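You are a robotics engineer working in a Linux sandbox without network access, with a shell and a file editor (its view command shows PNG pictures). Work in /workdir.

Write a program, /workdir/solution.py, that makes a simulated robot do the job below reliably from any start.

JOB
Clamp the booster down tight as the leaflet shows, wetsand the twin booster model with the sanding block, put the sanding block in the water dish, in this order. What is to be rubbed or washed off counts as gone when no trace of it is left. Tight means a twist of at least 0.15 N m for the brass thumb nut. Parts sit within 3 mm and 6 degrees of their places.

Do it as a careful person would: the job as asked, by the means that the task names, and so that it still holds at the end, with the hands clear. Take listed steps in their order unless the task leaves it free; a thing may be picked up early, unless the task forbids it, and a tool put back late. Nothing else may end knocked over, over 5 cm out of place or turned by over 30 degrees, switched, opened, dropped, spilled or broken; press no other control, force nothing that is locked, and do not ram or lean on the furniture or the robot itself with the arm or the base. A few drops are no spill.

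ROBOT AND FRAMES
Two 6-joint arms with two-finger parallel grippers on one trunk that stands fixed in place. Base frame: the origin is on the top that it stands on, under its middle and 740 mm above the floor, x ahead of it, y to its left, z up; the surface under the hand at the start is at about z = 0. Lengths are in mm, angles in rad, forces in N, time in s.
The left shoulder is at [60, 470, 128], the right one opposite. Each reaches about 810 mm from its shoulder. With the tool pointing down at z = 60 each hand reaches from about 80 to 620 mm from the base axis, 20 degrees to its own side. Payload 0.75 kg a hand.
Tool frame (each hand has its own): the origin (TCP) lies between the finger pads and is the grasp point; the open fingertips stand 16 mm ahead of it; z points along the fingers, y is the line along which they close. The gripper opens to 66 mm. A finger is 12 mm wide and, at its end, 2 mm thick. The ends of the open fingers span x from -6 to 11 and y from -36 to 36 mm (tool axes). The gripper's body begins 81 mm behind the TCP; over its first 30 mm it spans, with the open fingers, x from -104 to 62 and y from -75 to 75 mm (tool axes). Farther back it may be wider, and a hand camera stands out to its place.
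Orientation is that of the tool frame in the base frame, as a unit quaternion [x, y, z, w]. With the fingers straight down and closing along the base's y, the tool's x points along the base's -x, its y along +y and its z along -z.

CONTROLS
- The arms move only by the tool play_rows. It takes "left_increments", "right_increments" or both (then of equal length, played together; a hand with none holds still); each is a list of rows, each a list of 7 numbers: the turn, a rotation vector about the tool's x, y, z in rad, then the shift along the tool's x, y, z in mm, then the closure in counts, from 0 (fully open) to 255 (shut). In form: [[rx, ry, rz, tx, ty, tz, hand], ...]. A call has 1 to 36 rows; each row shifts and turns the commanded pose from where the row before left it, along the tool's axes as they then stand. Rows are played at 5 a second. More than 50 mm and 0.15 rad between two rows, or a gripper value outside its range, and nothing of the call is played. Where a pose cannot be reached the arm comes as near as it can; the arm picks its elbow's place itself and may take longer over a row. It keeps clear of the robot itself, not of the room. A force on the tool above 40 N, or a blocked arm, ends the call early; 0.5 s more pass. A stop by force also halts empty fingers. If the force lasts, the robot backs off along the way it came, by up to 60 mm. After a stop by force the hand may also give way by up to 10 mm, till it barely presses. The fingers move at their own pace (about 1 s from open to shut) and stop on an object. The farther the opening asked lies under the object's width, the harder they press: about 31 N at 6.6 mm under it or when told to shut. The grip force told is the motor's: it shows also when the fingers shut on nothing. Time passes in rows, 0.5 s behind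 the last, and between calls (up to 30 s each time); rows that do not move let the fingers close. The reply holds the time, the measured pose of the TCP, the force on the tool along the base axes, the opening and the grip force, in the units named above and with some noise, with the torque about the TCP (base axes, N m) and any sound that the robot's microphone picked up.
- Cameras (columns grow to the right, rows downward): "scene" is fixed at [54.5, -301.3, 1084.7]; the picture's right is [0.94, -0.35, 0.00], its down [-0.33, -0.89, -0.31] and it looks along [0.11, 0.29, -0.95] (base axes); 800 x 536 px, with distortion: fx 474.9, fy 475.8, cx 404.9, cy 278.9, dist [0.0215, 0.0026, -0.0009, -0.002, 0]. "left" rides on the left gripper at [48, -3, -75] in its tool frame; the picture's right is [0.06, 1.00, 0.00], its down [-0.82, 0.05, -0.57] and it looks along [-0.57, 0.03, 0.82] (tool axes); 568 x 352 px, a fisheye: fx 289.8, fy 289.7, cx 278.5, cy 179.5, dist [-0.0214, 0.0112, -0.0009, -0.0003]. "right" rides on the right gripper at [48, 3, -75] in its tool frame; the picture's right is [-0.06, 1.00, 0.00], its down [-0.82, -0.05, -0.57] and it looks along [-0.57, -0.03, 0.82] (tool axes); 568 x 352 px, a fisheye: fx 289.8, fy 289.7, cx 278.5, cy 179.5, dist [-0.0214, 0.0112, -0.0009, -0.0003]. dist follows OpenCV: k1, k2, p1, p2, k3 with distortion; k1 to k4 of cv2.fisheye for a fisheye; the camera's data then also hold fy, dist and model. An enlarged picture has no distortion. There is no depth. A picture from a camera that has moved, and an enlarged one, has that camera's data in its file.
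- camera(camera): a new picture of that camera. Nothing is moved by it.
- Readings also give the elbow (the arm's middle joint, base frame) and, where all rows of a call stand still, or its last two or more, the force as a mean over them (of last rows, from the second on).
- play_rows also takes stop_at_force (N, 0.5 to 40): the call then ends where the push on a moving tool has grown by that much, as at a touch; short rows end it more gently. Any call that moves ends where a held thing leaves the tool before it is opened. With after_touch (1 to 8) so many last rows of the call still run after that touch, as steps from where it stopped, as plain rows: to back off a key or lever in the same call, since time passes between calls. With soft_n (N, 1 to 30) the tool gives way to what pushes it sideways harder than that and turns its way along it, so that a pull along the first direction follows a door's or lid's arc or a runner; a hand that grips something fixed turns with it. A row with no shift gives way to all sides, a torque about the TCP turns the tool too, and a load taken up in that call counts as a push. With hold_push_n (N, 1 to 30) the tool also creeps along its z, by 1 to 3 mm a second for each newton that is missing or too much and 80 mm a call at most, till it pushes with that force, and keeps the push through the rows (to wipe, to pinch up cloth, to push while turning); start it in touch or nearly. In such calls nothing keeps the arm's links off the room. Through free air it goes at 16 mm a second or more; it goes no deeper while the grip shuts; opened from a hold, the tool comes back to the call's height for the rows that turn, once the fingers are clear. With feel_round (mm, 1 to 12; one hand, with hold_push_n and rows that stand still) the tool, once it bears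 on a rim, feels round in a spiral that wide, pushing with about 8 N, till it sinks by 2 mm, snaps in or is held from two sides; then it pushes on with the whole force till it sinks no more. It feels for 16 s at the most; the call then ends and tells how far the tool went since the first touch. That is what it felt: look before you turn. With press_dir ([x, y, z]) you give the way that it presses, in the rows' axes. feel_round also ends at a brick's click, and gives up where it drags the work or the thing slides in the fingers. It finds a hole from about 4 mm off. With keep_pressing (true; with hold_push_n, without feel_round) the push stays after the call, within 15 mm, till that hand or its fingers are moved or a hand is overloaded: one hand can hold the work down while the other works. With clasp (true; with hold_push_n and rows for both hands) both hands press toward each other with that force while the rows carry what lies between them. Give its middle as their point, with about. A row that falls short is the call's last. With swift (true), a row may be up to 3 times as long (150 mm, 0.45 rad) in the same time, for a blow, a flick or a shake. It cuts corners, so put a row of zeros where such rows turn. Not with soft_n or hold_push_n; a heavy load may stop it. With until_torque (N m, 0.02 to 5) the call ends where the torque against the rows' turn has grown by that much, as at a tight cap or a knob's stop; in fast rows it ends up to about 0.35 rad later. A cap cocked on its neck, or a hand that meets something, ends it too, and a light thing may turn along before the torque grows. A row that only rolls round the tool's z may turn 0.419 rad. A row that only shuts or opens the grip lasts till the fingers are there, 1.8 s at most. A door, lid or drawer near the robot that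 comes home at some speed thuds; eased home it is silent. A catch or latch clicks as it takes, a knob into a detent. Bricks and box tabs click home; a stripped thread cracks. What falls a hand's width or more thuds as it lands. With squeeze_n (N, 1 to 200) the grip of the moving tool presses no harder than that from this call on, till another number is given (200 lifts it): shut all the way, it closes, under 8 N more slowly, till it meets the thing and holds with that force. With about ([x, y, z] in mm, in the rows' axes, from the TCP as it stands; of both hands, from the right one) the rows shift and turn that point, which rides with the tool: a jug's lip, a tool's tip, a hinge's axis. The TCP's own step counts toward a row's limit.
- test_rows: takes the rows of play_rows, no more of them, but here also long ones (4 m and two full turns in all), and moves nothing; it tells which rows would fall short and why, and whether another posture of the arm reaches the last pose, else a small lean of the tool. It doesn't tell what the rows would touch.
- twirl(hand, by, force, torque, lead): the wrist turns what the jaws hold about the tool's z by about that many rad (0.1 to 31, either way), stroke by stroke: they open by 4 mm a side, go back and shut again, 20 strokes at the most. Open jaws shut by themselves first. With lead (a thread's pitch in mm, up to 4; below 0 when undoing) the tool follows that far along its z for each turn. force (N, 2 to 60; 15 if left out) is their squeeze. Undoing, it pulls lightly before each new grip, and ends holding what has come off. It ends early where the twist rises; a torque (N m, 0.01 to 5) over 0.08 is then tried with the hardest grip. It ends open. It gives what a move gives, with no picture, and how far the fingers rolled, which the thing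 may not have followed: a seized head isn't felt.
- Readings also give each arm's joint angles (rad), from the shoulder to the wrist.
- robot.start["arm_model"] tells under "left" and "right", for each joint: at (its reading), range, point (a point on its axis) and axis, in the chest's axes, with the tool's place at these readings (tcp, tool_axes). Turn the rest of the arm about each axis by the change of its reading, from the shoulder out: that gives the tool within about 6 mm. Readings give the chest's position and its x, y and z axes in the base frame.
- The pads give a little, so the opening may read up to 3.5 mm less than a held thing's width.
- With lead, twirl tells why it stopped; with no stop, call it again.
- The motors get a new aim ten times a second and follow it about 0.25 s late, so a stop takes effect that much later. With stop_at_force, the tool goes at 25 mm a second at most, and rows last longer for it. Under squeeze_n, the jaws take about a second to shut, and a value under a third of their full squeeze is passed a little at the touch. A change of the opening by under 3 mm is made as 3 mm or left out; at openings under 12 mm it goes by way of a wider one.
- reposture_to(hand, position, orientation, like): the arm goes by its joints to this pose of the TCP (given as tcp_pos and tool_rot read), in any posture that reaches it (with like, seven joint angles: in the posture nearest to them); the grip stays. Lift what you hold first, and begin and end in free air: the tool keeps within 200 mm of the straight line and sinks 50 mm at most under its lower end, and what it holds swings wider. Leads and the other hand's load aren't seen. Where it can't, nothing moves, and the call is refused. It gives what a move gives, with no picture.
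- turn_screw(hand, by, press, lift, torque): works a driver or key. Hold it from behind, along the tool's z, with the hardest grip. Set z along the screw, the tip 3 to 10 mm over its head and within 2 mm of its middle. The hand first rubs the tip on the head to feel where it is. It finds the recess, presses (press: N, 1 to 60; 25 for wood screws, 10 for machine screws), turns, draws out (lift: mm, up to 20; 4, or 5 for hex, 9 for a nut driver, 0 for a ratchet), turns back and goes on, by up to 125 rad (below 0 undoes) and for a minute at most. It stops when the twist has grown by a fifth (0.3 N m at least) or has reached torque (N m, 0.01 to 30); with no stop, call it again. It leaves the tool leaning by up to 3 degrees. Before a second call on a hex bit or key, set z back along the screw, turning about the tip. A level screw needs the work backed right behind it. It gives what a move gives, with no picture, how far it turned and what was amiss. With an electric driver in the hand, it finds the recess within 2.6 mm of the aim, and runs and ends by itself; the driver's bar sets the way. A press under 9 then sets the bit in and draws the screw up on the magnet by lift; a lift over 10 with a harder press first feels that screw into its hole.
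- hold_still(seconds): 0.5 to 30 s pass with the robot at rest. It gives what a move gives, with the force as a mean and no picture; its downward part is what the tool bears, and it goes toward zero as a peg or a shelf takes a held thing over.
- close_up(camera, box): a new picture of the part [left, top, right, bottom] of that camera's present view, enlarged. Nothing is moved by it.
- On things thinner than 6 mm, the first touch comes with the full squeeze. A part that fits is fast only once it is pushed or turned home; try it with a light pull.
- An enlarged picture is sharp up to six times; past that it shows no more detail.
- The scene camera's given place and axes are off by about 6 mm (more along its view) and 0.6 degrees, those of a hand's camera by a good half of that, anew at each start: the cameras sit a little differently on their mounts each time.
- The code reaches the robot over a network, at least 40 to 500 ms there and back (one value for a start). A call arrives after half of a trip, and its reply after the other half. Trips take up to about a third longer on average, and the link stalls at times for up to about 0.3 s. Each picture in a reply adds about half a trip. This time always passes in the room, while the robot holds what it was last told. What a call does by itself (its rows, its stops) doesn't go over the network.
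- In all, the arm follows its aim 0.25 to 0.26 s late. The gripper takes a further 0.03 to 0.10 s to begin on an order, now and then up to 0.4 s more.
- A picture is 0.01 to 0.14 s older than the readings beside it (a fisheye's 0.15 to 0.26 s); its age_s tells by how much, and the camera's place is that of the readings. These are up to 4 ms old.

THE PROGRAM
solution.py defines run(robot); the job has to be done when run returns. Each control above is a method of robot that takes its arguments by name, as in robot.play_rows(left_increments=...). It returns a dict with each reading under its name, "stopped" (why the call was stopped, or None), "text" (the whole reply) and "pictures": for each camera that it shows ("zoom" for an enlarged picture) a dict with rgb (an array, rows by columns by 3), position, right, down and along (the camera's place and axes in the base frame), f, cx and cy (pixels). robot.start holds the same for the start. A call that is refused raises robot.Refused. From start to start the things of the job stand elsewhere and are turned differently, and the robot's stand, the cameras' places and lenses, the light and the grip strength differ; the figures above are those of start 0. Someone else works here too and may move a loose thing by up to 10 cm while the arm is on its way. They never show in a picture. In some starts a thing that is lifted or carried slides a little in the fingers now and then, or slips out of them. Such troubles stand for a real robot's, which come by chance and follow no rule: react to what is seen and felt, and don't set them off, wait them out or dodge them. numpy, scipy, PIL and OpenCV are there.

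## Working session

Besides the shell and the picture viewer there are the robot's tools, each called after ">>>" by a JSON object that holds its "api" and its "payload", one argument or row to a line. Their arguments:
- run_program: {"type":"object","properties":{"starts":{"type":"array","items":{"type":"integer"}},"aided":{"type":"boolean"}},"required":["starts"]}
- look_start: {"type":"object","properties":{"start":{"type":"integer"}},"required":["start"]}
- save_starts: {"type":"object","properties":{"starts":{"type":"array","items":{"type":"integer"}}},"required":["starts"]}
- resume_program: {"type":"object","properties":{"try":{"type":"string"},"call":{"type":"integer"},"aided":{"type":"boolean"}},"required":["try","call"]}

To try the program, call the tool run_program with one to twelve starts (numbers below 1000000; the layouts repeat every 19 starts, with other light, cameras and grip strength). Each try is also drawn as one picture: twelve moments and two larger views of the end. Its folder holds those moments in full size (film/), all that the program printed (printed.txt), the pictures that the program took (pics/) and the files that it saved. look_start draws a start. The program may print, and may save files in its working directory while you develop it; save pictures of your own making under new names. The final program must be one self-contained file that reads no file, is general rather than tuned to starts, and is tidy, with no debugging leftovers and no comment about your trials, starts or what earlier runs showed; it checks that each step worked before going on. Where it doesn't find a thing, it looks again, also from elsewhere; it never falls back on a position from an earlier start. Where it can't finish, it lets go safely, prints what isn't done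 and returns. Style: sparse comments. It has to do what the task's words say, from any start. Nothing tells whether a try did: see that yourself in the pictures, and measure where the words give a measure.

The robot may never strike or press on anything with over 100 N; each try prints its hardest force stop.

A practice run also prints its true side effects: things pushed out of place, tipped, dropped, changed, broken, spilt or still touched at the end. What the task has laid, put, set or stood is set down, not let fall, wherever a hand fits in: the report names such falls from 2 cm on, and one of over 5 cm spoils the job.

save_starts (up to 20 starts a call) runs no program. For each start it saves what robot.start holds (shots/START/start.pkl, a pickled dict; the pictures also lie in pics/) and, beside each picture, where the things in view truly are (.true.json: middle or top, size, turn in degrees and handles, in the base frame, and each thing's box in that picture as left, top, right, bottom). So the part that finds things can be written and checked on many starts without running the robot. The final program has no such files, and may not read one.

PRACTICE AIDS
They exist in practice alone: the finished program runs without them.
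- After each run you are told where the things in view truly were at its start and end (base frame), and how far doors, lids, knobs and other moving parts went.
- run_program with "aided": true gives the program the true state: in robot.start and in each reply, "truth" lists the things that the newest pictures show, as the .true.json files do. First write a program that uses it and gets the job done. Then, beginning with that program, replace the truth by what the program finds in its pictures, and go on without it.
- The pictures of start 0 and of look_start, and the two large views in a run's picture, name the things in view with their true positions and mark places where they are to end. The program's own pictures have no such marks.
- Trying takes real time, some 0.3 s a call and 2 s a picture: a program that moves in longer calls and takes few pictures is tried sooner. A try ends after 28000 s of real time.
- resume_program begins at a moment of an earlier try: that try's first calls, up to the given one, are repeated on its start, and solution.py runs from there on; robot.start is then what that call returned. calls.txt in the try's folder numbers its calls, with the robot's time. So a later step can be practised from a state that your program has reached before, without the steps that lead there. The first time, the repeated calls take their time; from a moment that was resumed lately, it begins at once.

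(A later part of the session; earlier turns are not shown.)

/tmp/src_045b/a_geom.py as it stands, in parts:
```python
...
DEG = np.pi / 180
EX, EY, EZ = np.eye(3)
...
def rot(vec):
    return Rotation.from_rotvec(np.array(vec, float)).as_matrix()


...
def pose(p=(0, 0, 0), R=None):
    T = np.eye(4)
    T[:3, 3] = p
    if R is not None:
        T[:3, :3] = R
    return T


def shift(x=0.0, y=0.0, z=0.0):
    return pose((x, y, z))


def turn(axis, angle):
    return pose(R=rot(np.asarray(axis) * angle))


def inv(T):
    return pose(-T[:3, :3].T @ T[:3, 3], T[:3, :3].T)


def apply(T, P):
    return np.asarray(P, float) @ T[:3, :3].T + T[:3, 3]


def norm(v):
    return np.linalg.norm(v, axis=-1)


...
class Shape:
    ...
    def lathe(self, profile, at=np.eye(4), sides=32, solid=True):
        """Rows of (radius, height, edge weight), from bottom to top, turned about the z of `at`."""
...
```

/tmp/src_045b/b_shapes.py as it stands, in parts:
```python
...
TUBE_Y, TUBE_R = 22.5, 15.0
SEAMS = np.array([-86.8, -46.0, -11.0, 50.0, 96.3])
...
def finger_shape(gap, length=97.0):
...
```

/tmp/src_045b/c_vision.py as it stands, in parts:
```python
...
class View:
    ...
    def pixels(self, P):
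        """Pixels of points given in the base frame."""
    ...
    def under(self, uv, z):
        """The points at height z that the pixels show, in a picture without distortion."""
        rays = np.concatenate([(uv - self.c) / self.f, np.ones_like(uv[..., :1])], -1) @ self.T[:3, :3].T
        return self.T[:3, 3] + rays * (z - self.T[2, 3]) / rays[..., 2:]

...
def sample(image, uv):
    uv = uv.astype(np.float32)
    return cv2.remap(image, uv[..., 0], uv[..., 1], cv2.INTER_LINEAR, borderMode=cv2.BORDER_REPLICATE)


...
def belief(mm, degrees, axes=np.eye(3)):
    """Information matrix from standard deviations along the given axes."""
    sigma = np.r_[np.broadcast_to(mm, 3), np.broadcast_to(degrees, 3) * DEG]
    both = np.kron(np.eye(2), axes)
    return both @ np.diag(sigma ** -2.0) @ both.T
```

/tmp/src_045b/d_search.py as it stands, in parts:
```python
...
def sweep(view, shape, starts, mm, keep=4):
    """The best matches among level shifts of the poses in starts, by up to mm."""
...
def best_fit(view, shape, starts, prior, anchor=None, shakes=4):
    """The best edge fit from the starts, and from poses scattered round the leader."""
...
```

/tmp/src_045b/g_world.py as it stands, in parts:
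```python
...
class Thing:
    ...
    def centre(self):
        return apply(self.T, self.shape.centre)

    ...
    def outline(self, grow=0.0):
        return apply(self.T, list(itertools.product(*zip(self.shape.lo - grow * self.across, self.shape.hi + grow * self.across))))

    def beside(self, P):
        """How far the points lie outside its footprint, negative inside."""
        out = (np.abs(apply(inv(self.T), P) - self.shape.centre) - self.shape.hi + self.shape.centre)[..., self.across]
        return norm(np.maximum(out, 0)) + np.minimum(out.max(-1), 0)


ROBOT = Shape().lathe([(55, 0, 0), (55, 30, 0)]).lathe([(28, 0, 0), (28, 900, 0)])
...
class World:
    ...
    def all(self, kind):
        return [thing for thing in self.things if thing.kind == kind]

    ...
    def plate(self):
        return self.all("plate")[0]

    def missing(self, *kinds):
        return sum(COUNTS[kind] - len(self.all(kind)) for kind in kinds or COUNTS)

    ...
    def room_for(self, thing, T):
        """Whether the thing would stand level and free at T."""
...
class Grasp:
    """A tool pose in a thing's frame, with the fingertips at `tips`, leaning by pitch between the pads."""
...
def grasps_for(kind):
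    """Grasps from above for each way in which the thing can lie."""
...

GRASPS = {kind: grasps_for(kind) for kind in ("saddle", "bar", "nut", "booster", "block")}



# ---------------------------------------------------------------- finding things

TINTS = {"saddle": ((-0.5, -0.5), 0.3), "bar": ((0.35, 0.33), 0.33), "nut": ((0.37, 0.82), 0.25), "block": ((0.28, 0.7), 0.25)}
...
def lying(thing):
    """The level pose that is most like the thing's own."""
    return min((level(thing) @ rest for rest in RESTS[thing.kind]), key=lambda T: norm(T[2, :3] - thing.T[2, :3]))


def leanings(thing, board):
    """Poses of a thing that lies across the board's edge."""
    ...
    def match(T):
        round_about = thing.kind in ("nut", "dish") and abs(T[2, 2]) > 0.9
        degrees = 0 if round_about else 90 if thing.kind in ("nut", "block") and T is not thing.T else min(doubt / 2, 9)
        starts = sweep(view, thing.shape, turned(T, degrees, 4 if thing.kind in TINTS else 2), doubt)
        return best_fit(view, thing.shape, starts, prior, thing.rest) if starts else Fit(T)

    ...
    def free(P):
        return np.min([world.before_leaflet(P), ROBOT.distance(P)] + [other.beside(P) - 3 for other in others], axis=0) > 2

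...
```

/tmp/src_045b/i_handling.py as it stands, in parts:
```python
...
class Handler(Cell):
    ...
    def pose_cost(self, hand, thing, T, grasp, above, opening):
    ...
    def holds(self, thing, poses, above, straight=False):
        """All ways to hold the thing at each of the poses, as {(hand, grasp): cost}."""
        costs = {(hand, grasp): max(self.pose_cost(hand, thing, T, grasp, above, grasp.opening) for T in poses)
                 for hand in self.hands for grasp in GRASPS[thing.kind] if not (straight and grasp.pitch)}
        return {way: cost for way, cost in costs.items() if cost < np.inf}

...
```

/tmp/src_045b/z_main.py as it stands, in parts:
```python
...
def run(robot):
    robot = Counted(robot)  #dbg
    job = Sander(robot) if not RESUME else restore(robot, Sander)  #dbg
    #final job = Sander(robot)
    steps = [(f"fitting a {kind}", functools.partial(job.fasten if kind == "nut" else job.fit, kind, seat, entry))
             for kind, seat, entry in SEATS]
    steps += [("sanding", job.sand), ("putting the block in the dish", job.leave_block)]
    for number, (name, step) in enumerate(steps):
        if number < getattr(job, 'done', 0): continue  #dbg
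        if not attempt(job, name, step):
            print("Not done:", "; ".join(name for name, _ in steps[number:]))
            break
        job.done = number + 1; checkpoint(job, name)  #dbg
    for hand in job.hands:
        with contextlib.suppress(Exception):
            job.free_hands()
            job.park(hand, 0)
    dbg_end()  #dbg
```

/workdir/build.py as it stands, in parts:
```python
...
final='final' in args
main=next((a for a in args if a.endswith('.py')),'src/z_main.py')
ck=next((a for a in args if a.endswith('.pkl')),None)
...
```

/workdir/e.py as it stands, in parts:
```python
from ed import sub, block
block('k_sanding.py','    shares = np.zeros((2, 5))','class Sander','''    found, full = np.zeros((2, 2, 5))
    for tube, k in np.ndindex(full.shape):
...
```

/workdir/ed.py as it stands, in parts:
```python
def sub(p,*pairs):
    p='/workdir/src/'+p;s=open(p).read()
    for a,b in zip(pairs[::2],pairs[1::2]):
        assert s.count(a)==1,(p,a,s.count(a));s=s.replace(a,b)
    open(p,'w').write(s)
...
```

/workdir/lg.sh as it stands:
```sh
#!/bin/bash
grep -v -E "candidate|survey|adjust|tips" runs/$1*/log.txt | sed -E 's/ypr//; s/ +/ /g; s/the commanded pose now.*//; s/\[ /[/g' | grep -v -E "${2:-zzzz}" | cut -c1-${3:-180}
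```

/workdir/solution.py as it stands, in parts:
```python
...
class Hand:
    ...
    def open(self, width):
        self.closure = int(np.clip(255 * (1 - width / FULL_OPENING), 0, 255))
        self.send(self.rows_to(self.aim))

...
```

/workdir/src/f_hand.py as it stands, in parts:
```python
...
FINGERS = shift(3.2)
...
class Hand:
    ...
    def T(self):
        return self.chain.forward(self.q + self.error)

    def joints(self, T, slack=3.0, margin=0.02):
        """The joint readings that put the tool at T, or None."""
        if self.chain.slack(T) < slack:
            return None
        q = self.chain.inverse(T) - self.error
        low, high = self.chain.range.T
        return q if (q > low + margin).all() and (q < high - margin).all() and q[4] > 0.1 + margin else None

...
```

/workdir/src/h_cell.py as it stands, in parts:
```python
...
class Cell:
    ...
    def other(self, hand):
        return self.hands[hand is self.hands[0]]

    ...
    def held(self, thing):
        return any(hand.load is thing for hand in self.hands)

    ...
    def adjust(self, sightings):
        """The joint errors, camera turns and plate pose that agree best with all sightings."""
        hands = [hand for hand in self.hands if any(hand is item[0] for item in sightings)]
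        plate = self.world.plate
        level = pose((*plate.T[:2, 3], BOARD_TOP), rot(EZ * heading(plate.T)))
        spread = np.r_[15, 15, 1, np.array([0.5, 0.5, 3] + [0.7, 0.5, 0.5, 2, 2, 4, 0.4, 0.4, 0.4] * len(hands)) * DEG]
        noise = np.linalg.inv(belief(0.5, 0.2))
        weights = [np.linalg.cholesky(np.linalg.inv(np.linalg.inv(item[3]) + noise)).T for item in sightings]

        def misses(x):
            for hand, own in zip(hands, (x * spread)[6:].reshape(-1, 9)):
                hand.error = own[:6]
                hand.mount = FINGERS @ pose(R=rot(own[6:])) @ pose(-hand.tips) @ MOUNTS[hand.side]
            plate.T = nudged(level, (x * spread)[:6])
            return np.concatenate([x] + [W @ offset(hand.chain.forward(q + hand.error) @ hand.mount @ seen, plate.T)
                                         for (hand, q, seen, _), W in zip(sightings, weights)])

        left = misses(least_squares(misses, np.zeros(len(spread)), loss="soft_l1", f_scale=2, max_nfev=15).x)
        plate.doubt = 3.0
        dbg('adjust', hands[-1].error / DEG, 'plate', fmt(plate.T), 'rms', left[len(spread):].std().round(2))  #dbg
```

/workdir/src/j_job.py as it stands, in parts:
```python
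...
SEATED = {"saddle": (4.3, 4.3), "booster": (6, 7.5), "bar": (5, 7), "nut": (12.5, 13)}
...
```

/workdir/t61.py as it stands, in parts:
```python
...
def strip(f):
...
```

```bash
cd /workdir && for n in 912 1050 1073 1086 1106 1188 1348 1509; do sed -n ${n}p solution.py; done; python - <<'E'
L=open('solution.py').read().split('\n')
print(sum(len(l)>120 for l in L), len(L))
for i,l in enumerate(L):
    if 120<len(l)<=130: print(i+1,l.strip())
E
```

```text
        return apply(self.T, list(itertools.product(*zip(self.shape.lo - grow * self.across, self.shape.hi + grow * self.across))))
BLOCK_SKIN = np.array([p for p in itertools.product((-22, -18, -9, 0, 9, 18, 22), (-13.6, -10, -3, 3, 10, 13.6), (0, 2, 9, 15, 21, 23.9))
    return [pose(thing.centre, rot(np.cross(EZ, out) * most * k) @ lying(thing)[:3, :3]) @ pose(-thing.shape.centre) for k in (0.55, 1)]
    return apply(booster, [np.stack([x, y + TUBE_R * np.sin(angle), TUBE_R * (1 + np.cos(angle))], -1) for y in (TUBE_Y, -TUBE_Y)])
    scores = np.array([np.interp(slides[:, None] + way * SEAMS, xs, clarity).sum(1) - (slides / 14) ** 2 + way / 2 for way in ways])
    bonus = (0.1 if kind == "bar" else 0.4) * tint[::6, ::6] + free(view.under(pixels.reshape(-1, 2), 15.0)).reshape(pixels.shape[:2])
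        fingers = [(finger_shape(round(hand.gap)), thing.T @ inv(hand.hold) @ FINGERS, 1.5) for hand in self.hands if hand.load is thing]
                best = [next((way for way, _ in ways[:12] if self.pose_cost(way[0], thing, T, way[1], 25, way[1].opening + 6) < np.inf), None)
35 2110
246 s = Shape().lathe([(6.5, 0, 1), (6.5, 6, 0)]).lathe([(12.9, 6, 0), (13.25, 6.3, 0), (13.25, 15.2, 0), (12.9, 16, 1)])
266 for signs in itertools.product((-1, 1), repeat=2) for radius, z in ((1.5, 0), (1.5, 22.5), (0.6, 23.9))])
390 keep &= view.inside(view.pixels(world), 3) & ((world - view.T[:3, 3]) @ view.T[:3, 2] > 15) & ~view.hidden(world)
922 ROBOT.lathe([(105, 0, 0), (105, 14, 0)], shift(60, side * 470)).lathe([(65, 0, 0), (65, 150, 0)], shift(60, side * 470))
961 least = min(20.0, ROBOT.distance(points).min(), self.before_leaflet(points).min(), 630 - np.abs(points[:, 1]).max())
1004 holds.extend(Grasp(tips, s * across, width, pitch, **options) for s in signs for pitch in (0, 10, -10, 20, -20, 32, -32))
1037 TINTS = {"saddle": ((-0.5, -0.5), 0.3), "bar": ((0.35, 0.33), 0.33), "nut": ((0.37, 0.82), 0.25), "block": ((0.28, 0.7), 0.25)}
1128 fits = [match(T) for T in others if T[2, :3] @ thing.T[2, :3] < 0.9] + [match(T) for T in leanings(thing, board)]
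1176 grid = np.stack(np.meshgrid(np.linspace(-380, 380, 40), np.linspace(-140, 140, 15), BOARD_TOP), -1).reshape(1, -1, 3)
1180 degrees, step = {"plate": (2, 4.0), "booster": (2.5, 4.0), "nut": (360, 2.0), "dish": (360, 3.0)}.get(kind, (4, 1.7))
1185 return np.min([world.before_leaflet(P), ROBOT.distance(P)] + [other.beside(P) - 3 for other in others], axis=0) > 2
1196 colour = sample(tint, view.pixels(np.vstack([thing.centre, thing.outline(-4)]))[None]).mean() if kind in TINTS else 0.5
1199 if fit.score > 0.5 and fit.worst > 0.3 and fit.sight > 0.3 and colour > 0.15 and free(thing.centre[None]) and not known:
1316 if world.missing(thing.kind) and all(other.beside(thing.centre) > thing.doubt / 2 for other in world.all(thing.kind)):
1352 parts = [part for part in self.world.things if thing.kind == "plate" and part.seat is not None and not self.held(part)]
1389 starts = [nudged(guess, np.r_[axes @ (x, 0, z), 0, 0, 0]) for x, z in ((0, 0), (3, 0), (-3, 0), (0, 3), (0, -3))]
1400 for bearing, back, height, aside in itertools.product(range(0, 360, 30), range(30, 400, 70), (145, 210), (-20, 20)):
1634 direct = [(starts[way] + cost, way, i) for i, end in enumerate(ends) for way, cost in end.items() if way in starts]
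1662 if self.world.room_for(thing, T) and self.pose_cost(hand, thing, T, grasp, 25, grasp.opening + 6) < grasp.cost + 2:
1751 starts = sweep(view, thing.shape, [thing.T @ shift(z=z) @ turn(EZ, a * DEG) for a in turns for z in (0, 7, 14)], 5)
1754 near = norm(miss[:2]) < 5 and (thing.kind == "nut" or miss[2] < SEATED[thing.kind][1] + 1.5 and norm(miss[3:]) < 6 * DEG)
1781 """Opens, rolls the wrist back, and shuts again with its axis on the nut's and the fingertips clear of the bar."""
1809 """Turns the nut down in ever smaller steps. It is backed off if it jams early, and gripped anew if it rolls out."""
1815 stopped = not self.stroke_nut(hand, nut, step, until_torque=0.3) and "torque" in (hand.reply["stopped"] or "")
1834 thing = min((t for t in self.world.all(kind) if t.seat is None), key=lambda t: norm(t.centre - self.world.plate.centre))
1868 return next((t for t in self.world.all(kind) if t.seat is not None and norm(offset(t.seat, seat)[:2]) < 1), None)
1949 ways = sorted(((hand, T) for hand in self.hands for T in spots if hand.joints(T, 15, 0.2) is not None), key=squareness)
```

```bash
cd /workdir && python - <<'E'
from ed import sub, block
sub('g_world.py',
'''        return apply(self.T, list(itertools.product(*zip(self.shape.lo - grow * self.across, self.shape.hi + grow * self.across))))
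''','''        low, high = self.shape.lo - grow * self.across, self.shape.hi + grow * self.across
        return apply(self.T, list(itertools.product(*zip(low, high))))
''',
'''BLOCK_SKIN = np.array([p for p in itertools.product((-22, -18, -9, 0, 9, 18, 22), (-13.6, -10, -3, 3, 10, 13.6), (0, 2, 9, 15, 21, 23.9))
                       if (abs(p[0]) > 20) + (abs(p[1]) > 12) + (abs(p[2] - 12) > 11) == 1])
''','''BLOCK_GRID = (-22, -18, -9, 0, 9, 18, 22), (-13.6, -10, -3, 3, 10, 13.6), (0, 2, 9, 15, 21, 23.9)
BLOCK_SKIN = np.array([(x, y, z) for x, y, z in itertools.product(*BLOCK_GRID)
                       if (abs(x) > 20) + (abs(y) > 12) + (abs(z - 12) > 11) == 1])
''',
'''    return [pose(thing.centre, rot(np.cross(EZ, out) * most * k) @ lying(thing)[:3, :3]) @ pose(-thing.shape.centre) for k in (0.55, 1)]
''','''    tilts = [rot(np.cross(EZ, out) * most * share) for share in (0.55, 1)]
    return [pose(thing.centre, tilt @ lying(thing)[:3, :3]) @ pose(-thing.shape.centre) for tilt in tilts]
''',
'''    return apply(booster, [np.stack([x, y + TUBE_R * np.sin(angle), TUBE_R * (1 + np.cos(angle))], -1) for y in (TUBE_Y, -TUBE_Y)])
''','''    aside, z = TUBE_R * np.sin(angle), TUBE_R * (1 + np.cos(angle))
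    return apply(booster, [np.stack([x, y + aside, z], -1) for y in (TUBE_Y, -TUBE_Y)])
''',
'''    scores = np.array([np.interp(slides[:, None] + way * SEAMS, xs, clarity).sum(1) - (slides / 14) ** 2 + way / 2 for way in ways])
''','''    scores = np.array([np.interp(slides[:, None] + way * SEAMS, xs, clarity).sum(1) + way / 2 for way in ways])
    scores -= (slides / 14) ** 2
''',
'''    bonus = (0.1 if kind == "bar" else 0.4) * tint[::6, ::6] + free(view.under(pixels.reshape(-1, 2), 15.0)).reshape(pixels.shape[:2])
''','''    vacant = free(view.under(pixels.reshape(-1, 2), 15.0)).reshape(pixels.shape[:2])
    bonus = (0.1 if kind == "bar" else 0.4) * tint[::6, ::6] + vacant
''',
'''    ROBOT.lathe([(105, 0, 0), (105, 14, 0)], shift(60, side * 470)).lathe([(65, 0, 0), (65, 150, 0)], shift(60, side * 470))
''','''    ROBOT.lathe([(105, 0, 0), (105, 14, 0)], shift(60, side * 470))
    ROBOT.lathe([(65, 0, 0), (65, 150, 0)], shift(60, side * 470))
''',
'''        holds.extend(Grasp(tips, s * across, width, pitch, **options) for s in signs for pitch in (0, 10, -10, 20, -20, 32, -32))
''','''        for s, pitch in itertools.product(signs, (0, 10, -10, 20, -20, 32, -32)):
            holds.append(Grasp(tips, s * across, width, pitch, **options))
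''',
'''TINTS = {"saddle": ((-0.5, -0.5), 0.3), "bar": ((0.35, 0.33), 0.33), "nut": ((0.37, 0.82), 0.25), "block": ((0.28, 0.7), 0.25)}
''','''TINTS = {"saddle": ((-0.5, -0.5), 0.3), "bar": ((0.35, 0.33), 0.33),
         "nut": ((0.37, 0.82), 0.25), "block": ((0.28, 0.7), 0.25)}
''',
'''        fits = [match(T) for T in others if T[2, :3] @ thing.T[2, :3] < 0.9] + [match(T) for T in leanings(thing, board)]
''','''        others = [T for T in others if T[2, :3] @ thing.T[2, :3] < 0.9]
        fits = [match(T) for T in others + leanings(thing, board)]
''',
'''        colour = sample(tint, view.pixels(np.vstack([thing.centre, thing.outline(-4)]))[None]).mean() if kind in TINTS else 0.5
''','''        spots = view.pixels(np.vstack([thing.centre, thing.outline(-4)]))
        colour = sample(tint, spots[None]).mean() if kind in TINTS else 0.5
''',
'''        if fit.score > 0.5 and fit.worst > 0.3 and fit.sight > 0.3 and colour > 0.15 and free(thing.centre[None]) and not known:
''','''        clear = fit.score > 0.5 and fit.worst > 0.3 and fit.sight > 0.3 and colour > 0.15
        if clear and free(thing.centre[None]) and not known:
''',
'''GRASPS = {kind: grasps_for(kind) for kind in ("saddle", "bar", "nut", "booster", "block")}



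''','''GRASPS = {kind: grasps_for(kind) for kind in ("saddle", "bar", "nut", "booster", "block")}


''')
sub('h_cell.py',
'''        fingers = [(finger_shape(round(hand.gap)), thing.T @ inv(hand.hold) @ FINGERS, 1.5) for hand in self.hands if hand.load is thing]
''','''        fingers = [(finger_shape(round(hand.gap)), thing.T @ inv(hand.hold) @ FINGERS, 1.5)
                   for hand in self.hands if hand.load is thing]
''',
'''            if world.missing(thing.kind) and all(other.beside(thing.centre) > thing.doubt / 2 for other in world.all(thing.kind)):
''','''            apart = all(other.beside(thing.centre) > thing.doubt / 2 for other in world.all(thing.kind))
            if apart and world.missing(thing.kind):
''',
'''        parts = [part for part in self.world.things if thing.kind == "plate" and part.seat is not None and not self.held(part)]
''','''        parts = [part for part in self.world.things
                 if thing.kind == "plate" and part.seat is not None and not self.held(part)]
''',
'''        left = misses(least_squares(misses, np.zeros(len(spread)), loss="soft_l1", f_scale=2, max_nfev=15).x)
''','''        best = least_squares(misses, np.zeros(len(spread)), loss="soft_l1", f_scale=2, max_nfev=15).x
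        misses(best)
''',
"left[len(spread):].std()","misses(best)[len(spread):].std()")
sub('i_handling.py',
'''                best = [next((way for way, _ in ways[:12] if self.pose_cost(way[0], thing, T, way[1], 25, way[1].opening + 6) < np.inf), None)
                        for ways in (givers, takers)]
''','''                best = [next(((hand, grasp) for (hand, grasp), _ in ways[:12]
                              if self.pose_cost(hand, thing, T, grasp, 25, grasp.opening + 6) < np.inf), None)
                        for ways in (givers, takers)]
''',
'''            if self.world.room_for(thing, T) and self.pose_cost(hand, thing, T, grasp, 25, grasp.opening + 6) < grasp.cost + 2:
''','''            free = self.world.room_for(thing, T)
            if free and self.pose_cost(hand, thing, T, grasp, 25, grasp.opening + 6) < grasp.cost + 2:
''')
sub('j_job.py',
'''            starts = sweep(view, thing.shape, [thing.T @ shift(z=z) @ turn(EZ, a * DEG) for a in turns for z in (0, 7, 14)], 5)
            fit = max(fit, best_fit(view, thing.shape, starts or [thing.T], belief(3, 6)), key=lambda fit: fit.score)
''','''            starts = [thing.T @ shift(z=z) @ turn(EZ, a * DEG) for a in turns for z in (0, 7, 14)]
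            askew = best_fit(view, thing.shape, sweep(view, thing.shape, starts, 5) or [thing.T], belief(3, 6))
            fit = askew if askew.score > fit.score else fit
''',
'''        near = norm(miss[:2]) < 5 and (thing.kind == "nut" or miss[2] < SEATED[thing.kind][1] + 1.5 and norm(miss[3:]) < 6 * DEG)
        return fit, near and fit.score > (0.35 if thing.kind == "nut" else 0.45)
''','''        if thing.kind == "nut":
            return fit, norm(miss[:2]) < 5 and fit.score > 0.35
        down = miss[2] < SEATED[thing.kind][1] + 1.5 and norm(miss[3:]) < 6 * DEG
        return fit, norm(miss[:2]) < 5 and down and fit.score > 0.45
''',
'''        thing = min((t for t in self.world.all(kind) if t.seat is None), key=lambda t: norm(t.centre - self.world.plate.centre))
''','''        loose = [thing for thing in self.world.all(kind) if thing.seat is None]
        thing = min(loose, key=lambda thing: norm(thing.centre - self.world.plate.centre))
''',
'''"""Turns the nut down in ever smaller steps. It is backed off if it jams early, and gripped anew if it rolls out."""''',
'''"""Turns the nut down in ever smaller steps; backs it off if it jams early, and grips anew if it rolls out."""''',
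'''"""Opens, rolls the wrist back, and shuts again with its axis on the nut's and the fingertips clear of the bar."""''',
'''"""Opens, rolls the wrist back, and shuts again on the nut's axis with the fingertips clear of the bar."""''')
sub('k_sanding.py',
'''        ways = sorted(((hand, T) for hand in self.hands for T in spots if hand.joints(T, 15, 0.2) is not None), key=squareness)
        hand, goal = next(way for way in ways[::-1] if''','''        ways = [(hand, T) for hand in self.hands for T in spots if hand.joints(T, 15, 0.2) is not None]
        hand, goal = next(way for way in sorted(ways, key=squareness)[::-1] if''')
import re,glob
for f in sorted(glob.glob('src/[a-k]_*.py'))+['src/z_main.py']:
    if 'a_geom' in f: s=open(f).read().rstrip('\n')+'\n'
    else: s='\n\n'+open(f).read().strip('\n')+'\n'
    open(f,'w').write(s)
E
python build.py final && python lint.py; sed -n 1,12p src/d_search.py
```

```text
2129 lines
unused def run
undefined set()
long []
blank [] []
dbg []


def edge_maps(rgb, gains, zoom):
    """How clear an edge of each of eight directions lies at or next to each pixel of the resized picture."""
    small = cv2.resize(rgb, None, fx=zoom, fy=zoom, interpolation=cv2.INTER_AREA if zoom < 1 else cv2.INTER_LINEAR)
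    tone = tones(cv2.GaussianBlur(small.astype(np.float32), (0, 0), 0.7)) * gains
    gx, gy = (cv2.Sobel(tone, cv2.CV_32F, *d, ksize=3, scale=0.25) for d in ((1, 0), (0, 1)))
    xx, xy, yy = (gx * gx).sum(2), (gx * gy).sum(2), (gy * gy).sum(2)
    angles = np.arange(8, dtype=np.float32) * np.pi / 8
    steps = [np.sqrt(np.abs(c * c * xx + 2 * c * s * xy + s * s * yy)) for c, s in zip(np.cos(angles), np.sin(angles))]
    maps = []
    for k in range(8):
```

```bash
cd /workdir && ./lg.sh 044_start314 "settle|rub" 170 | grep -E "nut|bar|CHECK|MISHAP" | sed -n '1,140p' | awk 'NR>14' | cut -c1-150 | head -90; ls runs/044_start314
```

```text
[359] fit bar 0.88/0.52 [171.6 338.3 2.2] [100. 1.2 -4.8] moved [-14. 1.4 -5.2]
[361] fit bar 0.85/0.61 [171.9 338.6 1.8] [100.1 -0.2 -5.6] moved [0.3 0.3 -0.4]
[363] fit bar 0.81/0.60 [171.9 338.7 2.5] [100.1 -0.2 -5. ] moved [0. 0.1 0.7]
[371] fit bar 0.85/0.50 hold [1. 0.1 1.1 0.5 -1.1 0.6]
[375] fit bar 0.83/0.51 hold [1. 0.1 1.3 0.3 -1.3 0.6]
[377] fit bar 0.84/0.51 hold [1. 0.2 1.2 0.3 -1.3 0.6]
[388] fit bar 0.89/0.57 seat [0.2 0.2 1.7 0.3 -0.1 0.1]
[388] CHECKPOINT fitting a bar t 693.3 cpu 75
[388] direct nut right 0 0.0
[396] fit nut 0.78/0.81 [465.6 -163.9 13.1] [-0.8 0.1 0.7] moved [-1. -0.6 5.9]
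[398] fit nut 0.77/0.80 [466.1 -163.8 12.4] [-2.5 -0.2 0.8] moved [0.3 -0.9 2.9]
[407] fit nut 0.74/0.58 hold [-0.4 0.2 -2.7 -0.4 -1.2 0.1]
[411] fit nut 0.68/0.58 hold [0.2 0.1 -1.3 -0.2 1.8 0. ]
[413] fit nut 0.58/0.58 hold [0.2 0.1 -1.3 -0.1 1.8 0.1]
[420] nut 3.2 at [194. -114.7 105.8] f [-2.2, -1.4, 4.1] twist 0.02 24.7
[424] nut 8.0 at [193.6 -114.2 101.5] f [-1.2, 0.8, 6.4] twist 0.05 24.7
[429] nut 12.8 at [193.7 -118.1 98.3] f [-1.5, -2.6, 0.5] twist 0.07 24.7
[434] nut 17.5 at [193.6 -119.8 98.9] f [-2.5, -3.6, -0.7] twist 0.04 25.0
[439] nut 22.3 at [192.7 -117.7 100.3] f [-0.3, -2.1, -1.6] twist 0.04 24.7
[444] nut 27.1 at [192.4 -117.1 102. ] f [-0.7, -0.8, -1.6] twist 0.03 24.7
[448] nut 31.9 at [191.9 -116.7 102.9] f [-0.1, 2.6, -1.3] twist 0.02 24.7
[452] nut 34.0 at [191.3 -117.6 103.3] f [-1.5, -4.4, -0.6] twist 0.03 25.0
[453] nut 35.0 at [191.3 -117.5 103.3] f [-2.4, -2.6, 0.5] twist 0.02 24.7
[454] nut 36.0 at [191.7 -116.9 103.5] f [-0.6, 0.7, -0.5] twist 0.08 24.7
[455] nut 36.7 at [192. -116.6 103.4] f [-0.5, 0.9, -0.3] twist 0.04 24.7
[459] nut 37.6 at [193.4 -117.9 103.7] f [-0.4, -0.8, -0.7] twist 0.08 24.7
[460] nut 38.7 at [192.2 -118.1 103.8] f [-0.6, -0.5, 0.3] twist 0.09 24.7
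[461] nut 39.6 at [191.8 -117.6 103.8] f [-1.7, -1.6, -0.4] twist 0.24 24.7
[462] nut 39.9 at [191.6 -117.5 103.8] f [-2.0, -2.0, -0.4] twist 0.27 25.0
[463] nut 40.2 at [190.7 -117.3 103.7] f [-1.9, -2.9, 0.3] twist 0.26 25.2
[467] CHECKPOINT fitting a nut t 842.7 cpu 78
[467] direct nut right 0 0.9567332602633201
[472] fit nut 0.67/0.82 [356.4 -385.6 8.4] [1.1 2.5 7.2] moved [-1.8 2.9 1. ]
[474] fit nut 0.67/0.80 [357.7 -388.2 11.6] [-0.8 0.3 0.7] moved [0.4 -0.2 2.1]
[482] fit nut 0.66/0.58 hold [0.5 0.1 -0.5 0.2 -0.8 0.1]
[486] fit nut 0.67/0.57 hold [0.5 0.1 -0.5 0.2 -1. 0. ]
[488] fit nut 0.65/0.58 hold [0.7 -0. -0.8 0.3 -0.7 0.1]
[497] nut 3.9 at [359.6 -31.7 107.7] f [1.5, 4.4, 8.7] twist 0.02 24.7
[502] nut 7.7 at [371.8 -42.5 97.9] f [3.7, 3.9, 2.1] twist -0.04 23.3
[503] nut 4.3 at [349.3 -28.9 97.3] f [2.3, 4.7, 1.4] twist -0.03 0.0
[503] MISHAP fitting a nut Mishap('the nut is not between the fingers') 
[523] fit nut 0.69/0.81 [370.2 -50. 89.6] [26.1 0.2 0.5] moved [2.9 -2.1 8. ]
[525] fit nut 0.68/0.80 [370.2 -50.2 89.5] [26.2 0.4 0.5] moved [0. -0.1 -0.1]
[530] nut 7.7 at [369.6 -48.2 110.8] f [0.0, 0.6, 0.3] twist 0.02 25.0
[535] nut 12.5 at [370.5 -50.9 103.9] f [-0.3, -0.1, 4.5] twist 0.06 25.0
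[539] nut 17.3 at [370.2 -50.9 101.8] f [-0.6, -2.4, -0.4] twist 0.03 24.7
[544] nut 22.1 at [370.8 -51.3 101.4] f [-2.2, -4.8, 0.4] twist 0.02 25.0
[549] nut 26.9 at [371.8 -56.4 101.6] f [-0.6, -2.9, 7.9] twist 0.05 24.7
[552] MISHAP fitting a nut Mishap('the nut is not between the fingers') 
[571] fit nut 0.68/0.81 [372.6 -52.1 86.2] [24. 0.1 0.3] moved [3.2 -2.3 4.7]
[573] fit nut 0.66/0.80 [372.6 -52.3 85.5] [26.5 0.6 0.5] moved [-0. -0.2 -0.7]
[579] nut 30.3 at [372.5 -50.8 105.5] f [3.9, 4.0, 3.7] twist 0.04 24.7
[584] nut 34.0 at [374.7 -54.3 103.6] f [1.6, 0.2, 2.8] twist 0.02 25.0
[585] nut 35.0 at [374.2 -55.6 103. ] f [3.7, 2.7, 7.0] twist 0.05 25.0
[590] nut 36.0 at [372.2 -52.4 102.5] f [2.8, 2.1, -0.4] twist 0.13 25.0
[591] nut 36.3 at [373. -52.6 102.1] f [3.5, 3.1, 1.8] twist 0.11 25.0
[592] nut 36.6 at [373.5 -52.7 102.1] f [0.1, -0.9, 0.3] twist 0.18 25.4
[593] nut 36.9 at [373.8 -53.4 102.2] f [1.1, -0.1, 1.2] twist 0.09 25.0
[594] nut 37.2 at [372.6 -55.7 102.3] f [-3.2, -6.1, 1.9] twist 0.26 25.4
[595] nut 37.5 at [370.8 -57.7 102. ] f [-0.7, -2.3, 9.8] twist 0.11 25.0
[596] nut 37.8 at [369.3 -56.2 102.1] f [-5.8, -8.7, 2.3] twist 0.19 24.2
[597] nut 38.1 at [367. -55.2 102. ] f [-6.6, -8.0, 5.6] twist 0.12 23.8
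[598] nut 38.4 at [366.3 -53.4 102.1] f [-4.4, -4.2, 3.3] twist 0.29 23.0
[599] nut 38.5 at [361.3 -51.6 103.1] f [-5.9, -5.8, 0.1] twist 0.05 19.0
[603] CHECKPOINT fitting a nut t 1103.0 cpu 86
[682] CHECKPOINT zone t 1311.9 cpu 93
[766] CHECKPOINT zone t 1548.0 cpu 100
[821] CHECKPOINT zone t 1719.3 cpu 102
[885] MISHAP sanding Mishap('the block does not bear on the tube') 
[982] CHECKPOINT zone t 2205.3 cpu 111
[1078] CHECKPOINT zone t 2390.0 cpu 122
[1156] CHECKPOINT zone t 2552.5 cpu 129
[1177] CHECKPOINT sanding t 2580.9 cpu 131
[1177] CHECKPOINT putting the block in the dish t 2580.9 cpu 131
calls.txt
ck_1078.pkl
ck_113.pkl
ck_1156.pkl
ck_1177.pkl
ck_181.pkl
ck_275.pkl
ck_321.pkl
ck_354.pkl
ck_388.pkl
ck_467.pkl
ck_603.pkl
ck_682.pkl
ck_766.pkl
ck_79.pkl
ck_821.pkl
ck_982.pkl
film
film.png
fits.pkl
log.txt
pics
printed.txt
snap_1028.pkl
snap_1099.pkl
snap_1177.pkl
snap_611.pkl
solution.py
```

```bash
cd /workdir && python - <<'E'
s=open('src/z_main.py').read()
s=s.replace("    steps += [(\"sanding\"","    job.done = 7\n    for nut in job.world.all('nut'): nut.tight = True\n    if 0: steps += [(\"sanding\"")
open('exp60.py','w').write(s)
E
python build.py exp60.py runs/044_start314/ck_603.pkl; sed -n 600,606p runs/044_start314/calls.txt | cut -c1-150
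```

```text
2232 lines
600 1098.6 s play_rows
601 1099.5 s reposture_to
602 1101.0 s play_rows
603 1103.0 s play_rows
604 1104.3 s play_rows
605 1105.6 s play_rows
606 1106.8 s play_rows
```

>>> {"api": "resume_program", "payload": {
  "try": "044_start314",
  "call": 603
}}

```text
start 314: the program ran to its end; ended at 4248 s after 1934 calls; force stops 0; side effects: none; picture: runs/046_start314/film.png
truly, at the start (base frame, mm): cradle plate middle [271.0, -73.0, 52.0], turned 27.0 degrees; twin booster model middle [420.0, 210.0, 24.0], turned -91.0 degrees; blue saddle middle [296.0, 121.0, 19.0], turned -68.0 degrees; blue saddle middle [311.0, 186.0, 19.0], turned -110.0 degrees; blue saddle middle [168.0, 198.0, 11.0], turned -157.0 degrees; orange clamp bar middle [177.0, 338.0, 15.0], turned -81.0 degrees; orange clamp bar middle [61.0, 241.0, 11.0], turned -65.0 degrees; brass thumb nut middle [458.0, -167.0, 16.0], turned 132.0 degrees; brass thumb nut middle [349.0, -391.0, 16.0], turned -13.0 degrees; sanding block middle [274.0, -231.0, 20.0], turned -30.0 degrees; wet dish top [260.0, -348.0, 13.0], turned -91.0 degrees; sanding board middle [350.0, -39.0, 4.0], turned -91.0 degrees; water dish middle [260.0, -348.0, 24.0], turned -91.0 degrees; cradle leaflet middle [642.0, -39.0, 133.0], turned -89.0 degrees; folded blue t-shirt middle [387.0, 540.0, 31.0], turned -89.0 degrees; folded blue t-shirt middle [397.0, 544.0, 10.0], turned -91.0 degrees
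truly, at the end (base frame, mm): cradle plate middle [286.0, -103.0, 52.0], turned 12.0 degrees; twin booster model middle [286.0, -102.0, 53.0], turned 12.0 degrees; blue saddle middle [287.0, -102.0, 35.0], turned -168.0 degrees; blue saddle middle [194.0, -122.0, 34.0], turned -168.0 degrees; blue saddle middle [378.0, -83.0, 35.0], turned 12.0 degrees; orange clamp bar middle [377.0, -83.0, 70.0], turned 114.0 degrees; orange clamp bar middle [194.0, -123.0, 70.0], turned 12.0 degrees; brass thumb nut middle [195.0, -123.0, 88.0], turned 51.0 degrees; brass thumb nut middle [378.0, -83.0, 91.0], turned 45.0 degrees; sanding block middle [273.0, -230.0, 20.0], turned -30.0 degrees; wet dish top [259.0, -347.0, 13.0], turned -91.0 degrees; folded blue t-shirt middle [387.0, 540.0, 31.0], turned -89.0 degrees; water dish middle [259.0, -347.0, 24.0], turned -91.0 degrees; folded blue t-shirt middle [397.0, 544.0, 10.0], turned -91.0 degrees
fitting a nut: no hand reaches the bar on its stud
fitting a nut: the nut does not get tight
fitting a nut: no hand reaches the bar on its stud
fitting a nut: no hand reaches the bar on its stud
fitting a nut: no hand reaches the bar on its stud
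fitting a nut: no hand reaches the bar on its stud
fitting a nut: the nut does not get tight
fitting a nut: no hand reaches the bar on its stud
Not done: fitting a nut
```

```bash
cd /workdir && ./lg.sh 046_start314 "settle|rub|rose|opened|resynced" 170 | head -70
```

```text
[605] fit plate 0.88/0.30 [286.9 -87.2 7.5] [20.8 -0.3 -0.2] moved [5.3 -1.5 -0.6]
[606] fit bar 0.81/0.49 seat [-4.6 0.1 1.5 -8.9 11.5 -81.9]
[610] fit plate 0.81/0.25 [282.5 -86.7 9.5] [20.8 -0.4 -0.1] moved [-4.4 0.5 2. ]
[611] fit bar 0.86/0.47 seat [-4.4 0.1 -0. 12.8 9.6 96.6]
[615] fit plate 0.82/0.33 [284.3 -86.4 8.2] [20.7 -0.2 -0.5] moved [1.8 0.3 -1.3]
[616] fit bar 0.82/0.50 seat [-2.9 1.4 -1.4 11.6 8.7 95.3]
[621] fit nut 0.66/0.81 [374.6 -54.2 84.9] [21.4 -0.5 0.2] moved [1.8 -1.9 3. ]
[623] fit nut 0.63/0.80 [374.4 -54.3 84.5] [20.2 -1. 0.4] moved [-0.3 -0. -0.4]
[629] r {'stop_at_force': 12} at [372.4 -50.7 107.8] f [1.7, 1.6, 2.1] gap 42.0 
[631] shut 25.0 19.7 [-0.4 0.8 -1.2]
[635] fit nut 0.62/0.79 [373.9 -53.2 84.2] [20.7 -0.7 -0. ] moved [-0.5 1.1 -0.3]
[639] regrip [0.1 0.3 21.8] over seat [0.7 -1.2 5.3] [1.0, 0.9, 6.3]
[640] nut 33.7 at [374. -53.5 106.5] f [-1.8, -2.1, 5.0] twist -0.03 25.4
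[644] fit nut 0.61/0.79 [373.6 -53.8 84.7] [23.1 0.2 -0.3] moved [-0.3 -0.6 0.5]
[650] regrip [1. -0.1 18.3] over seat [0.3 -1.7 5.8] [-0.5, -1.5, 3.6]
[651] nut 29.0 at [372.7 -53.7 103.6] f [-1.2, -1.1, 4.8] twist -0.03 25.4
[655] fit nut 0.62/0.79 [373.9 -53.3 85.3] [24.4 0.4 -0.3] moved [0.2 0.5 0.6]
[657] regrip [-0.8 0.1 19.2] over seat [0.7 -1.3 6.4] [-1.1, -2.0, -0.1]
[658] nut 24.2 at [375.1 -53.2 104.6] f [4.0, 4.1, 7.0] twist -0.05 25.2
[661] MISHAP fitting a nut Mishap('no hand reaches the bar on its stud') 
[670] fit nut 0.64/0.81 [373.6 -53.8 86.8] [22. -0.5 -0.8] moved [0.8 -1.5 4.9]
[672] fit nut 0.67/0.80 [373.3 -54.2 85. ] [22.1 -0.5 -0.8] moved [-0.3 -0.5 -1.8]
[675] r {'stop_at_force': 12} at [374.9 -52. 107.8] f [1.7, 1.5, 2.7] gap 42.0 
[677] shut 25.4 20.3 [-1.1 -0. -1.6]
[681] fit nut 0.59/0.80 [374.7 -53.6 86.3] [21.1 0.5 -0.1] moved [1.3 0.6 1.3]
[684] regrip [-0.1 -0. 21. ] over seat [1.3 -1.9 7.4] [0.2, 0.0, 5.1]
[685] nut 29.0 at [373.5 -52.6 106.5] f [2.1, 2.4, 2.9] twist 0.05 24.7
[685] twist 0.045
[689] fit nut 0.59/0.80 [374.5 -53.9 85.5] [21.6 0.5 0. ] moved [-0.2 -0.3 -0.8]
[692] regrip [0.9 0.3 20.9] over seat [1. -2.1 6.6] [2.9, 4.4, 9.1]
[693] nut 33.8 at [373.8 -53.7 105.7] f [0.8, 0.9, 5.2] twist 0.07 24.7
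[693] twist 0.053
[697] fit nut 0.59/0.80 [374.6 -53.8 84.9] [21.7 0.4 -0. ] moved [0.1 0. -0.6]
[700] regrip [0.3 0.1 21.2] over seat [1.2 -2.1 6. ] [-0.7, -0.1, 5.1]
[701] nut 34.7 at [374. -54. 106.] f [-3.1, -5.5, 2.0] twist 0.03 25.0
[701] twist 0.049
[702] nut 35.7 at [373.6 -53.9 105.9] f [0.1, 1.2, 5.0] twist -0.00 25.0
[702] twist 0.03
[703] nut 36.7 at [373.3 -53.5 105.8] f [-3.0, -2.6, 1.8] twist 0.04 25.0
[703] twist 0.021
[704] nut 37.7 at [373.3 -53.2 105.5] f [2.1, 2.2, 5.1] twist 0.09 24.7
[704] twist 0.041
[705] nut 38.6 at [373.7 -53.1 105.4] f [-0.3, -0.1, 3.6] twist 0.09 24.7
[705] twist 0.073
[709] fit nut 0.61/0.80 [374.5 -53.6 83.9] [21.9 0.4 0.1] moved [-0. 0.2 -1. ]
[714] regrip [-0.5 0.3 20.3] over seat [1.2 -1.9 5. ] [-2.3, -4.9, 1.3]
[715] nut 39.5 at [374.5 -54.3 104.1] f [-3.9, -6.2, 2.2] twist 0.08 24.7
[715] twist 0.087
[716] nut 40.5 at [373.3 -54.2 103.9] f [-2.1, -4.5, 3.0] twist 0.05 24.7
[716] twist 0.073
[717] nut 41.5 at [371.1 -54.2 103.7] f [-3.0, -4.8, 3.1] twist 0.25 25.2
[717] rolls off
[721] fit nut 0.59/0.80 [374.7 -53.5 83.7] [23.9 0.3 0.1] moved [0.2 0.1 -0.1]
[723] regrip [0.2 -0. 19.7] over seat [1.4 -1.8 4.8] [1.0, -0.6, 1.9]
[724] nut 42.5 at [380.7 -59.8 103.5] f [-0.4, -6.2, 5.6] twist 0.09 21.4
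[724] rolls off
[728] fit nut 0.60/0.80 [374.8 -53.8 83.6] [24.7 0.6 -0.4] moved [0.1 -0.3 -0.1]
[733] regrip [-0.5 0.2 22. ] over seat [1.4 -2.1 4.7] [0.9, 1.6, 6.3]
[734] nut 43.5 at [381.2 -59.8 105.1] f [3.8, -0.9, 7.8] twist 0.32 21.4
[734] rolls off
[738] fit nut 0.58/0.80 [374.7 -53.7 83.7] [23.2 0.4 0. ] moved [-0.1 0.1 0.1]
[744] regrip [-0.9 -0.1 19.9] over seat [1.3 -2. 4.8] [-1.4, -2.9, 1.7]
[745] nut 44.4 at [381.6 -61. 102.8] f [3.0, 0.0, 8.4] twist 0.11 21.1
[745] rolls off
[749] fit nut 0.59/0.80 [374.7 -53.9 83.9] [20.2 0.7 -0.3] moved [0. -0.2 0.2]
[755] regrip [1.3 0.4 20. ] over seat [1.2 -2.2 5. ] [-3.9, -5.1, 0.4]
[756] nut 45.4 at [381.2 -60.8 103.7] f [4.4, -0.9, 7.4] twist 0.07 21.4
[756] rolls off
[760] fit nut 0.59/0.80 [374.9 -54.3 83.7] [21. 0.6 -0.2] moved [0.2 -0.3 -0.2]
[763] regrip [-0.4 0.6 22. ] over seat [1.3 -2.6 4.8] [0.0, 0.1, 5.2]
```

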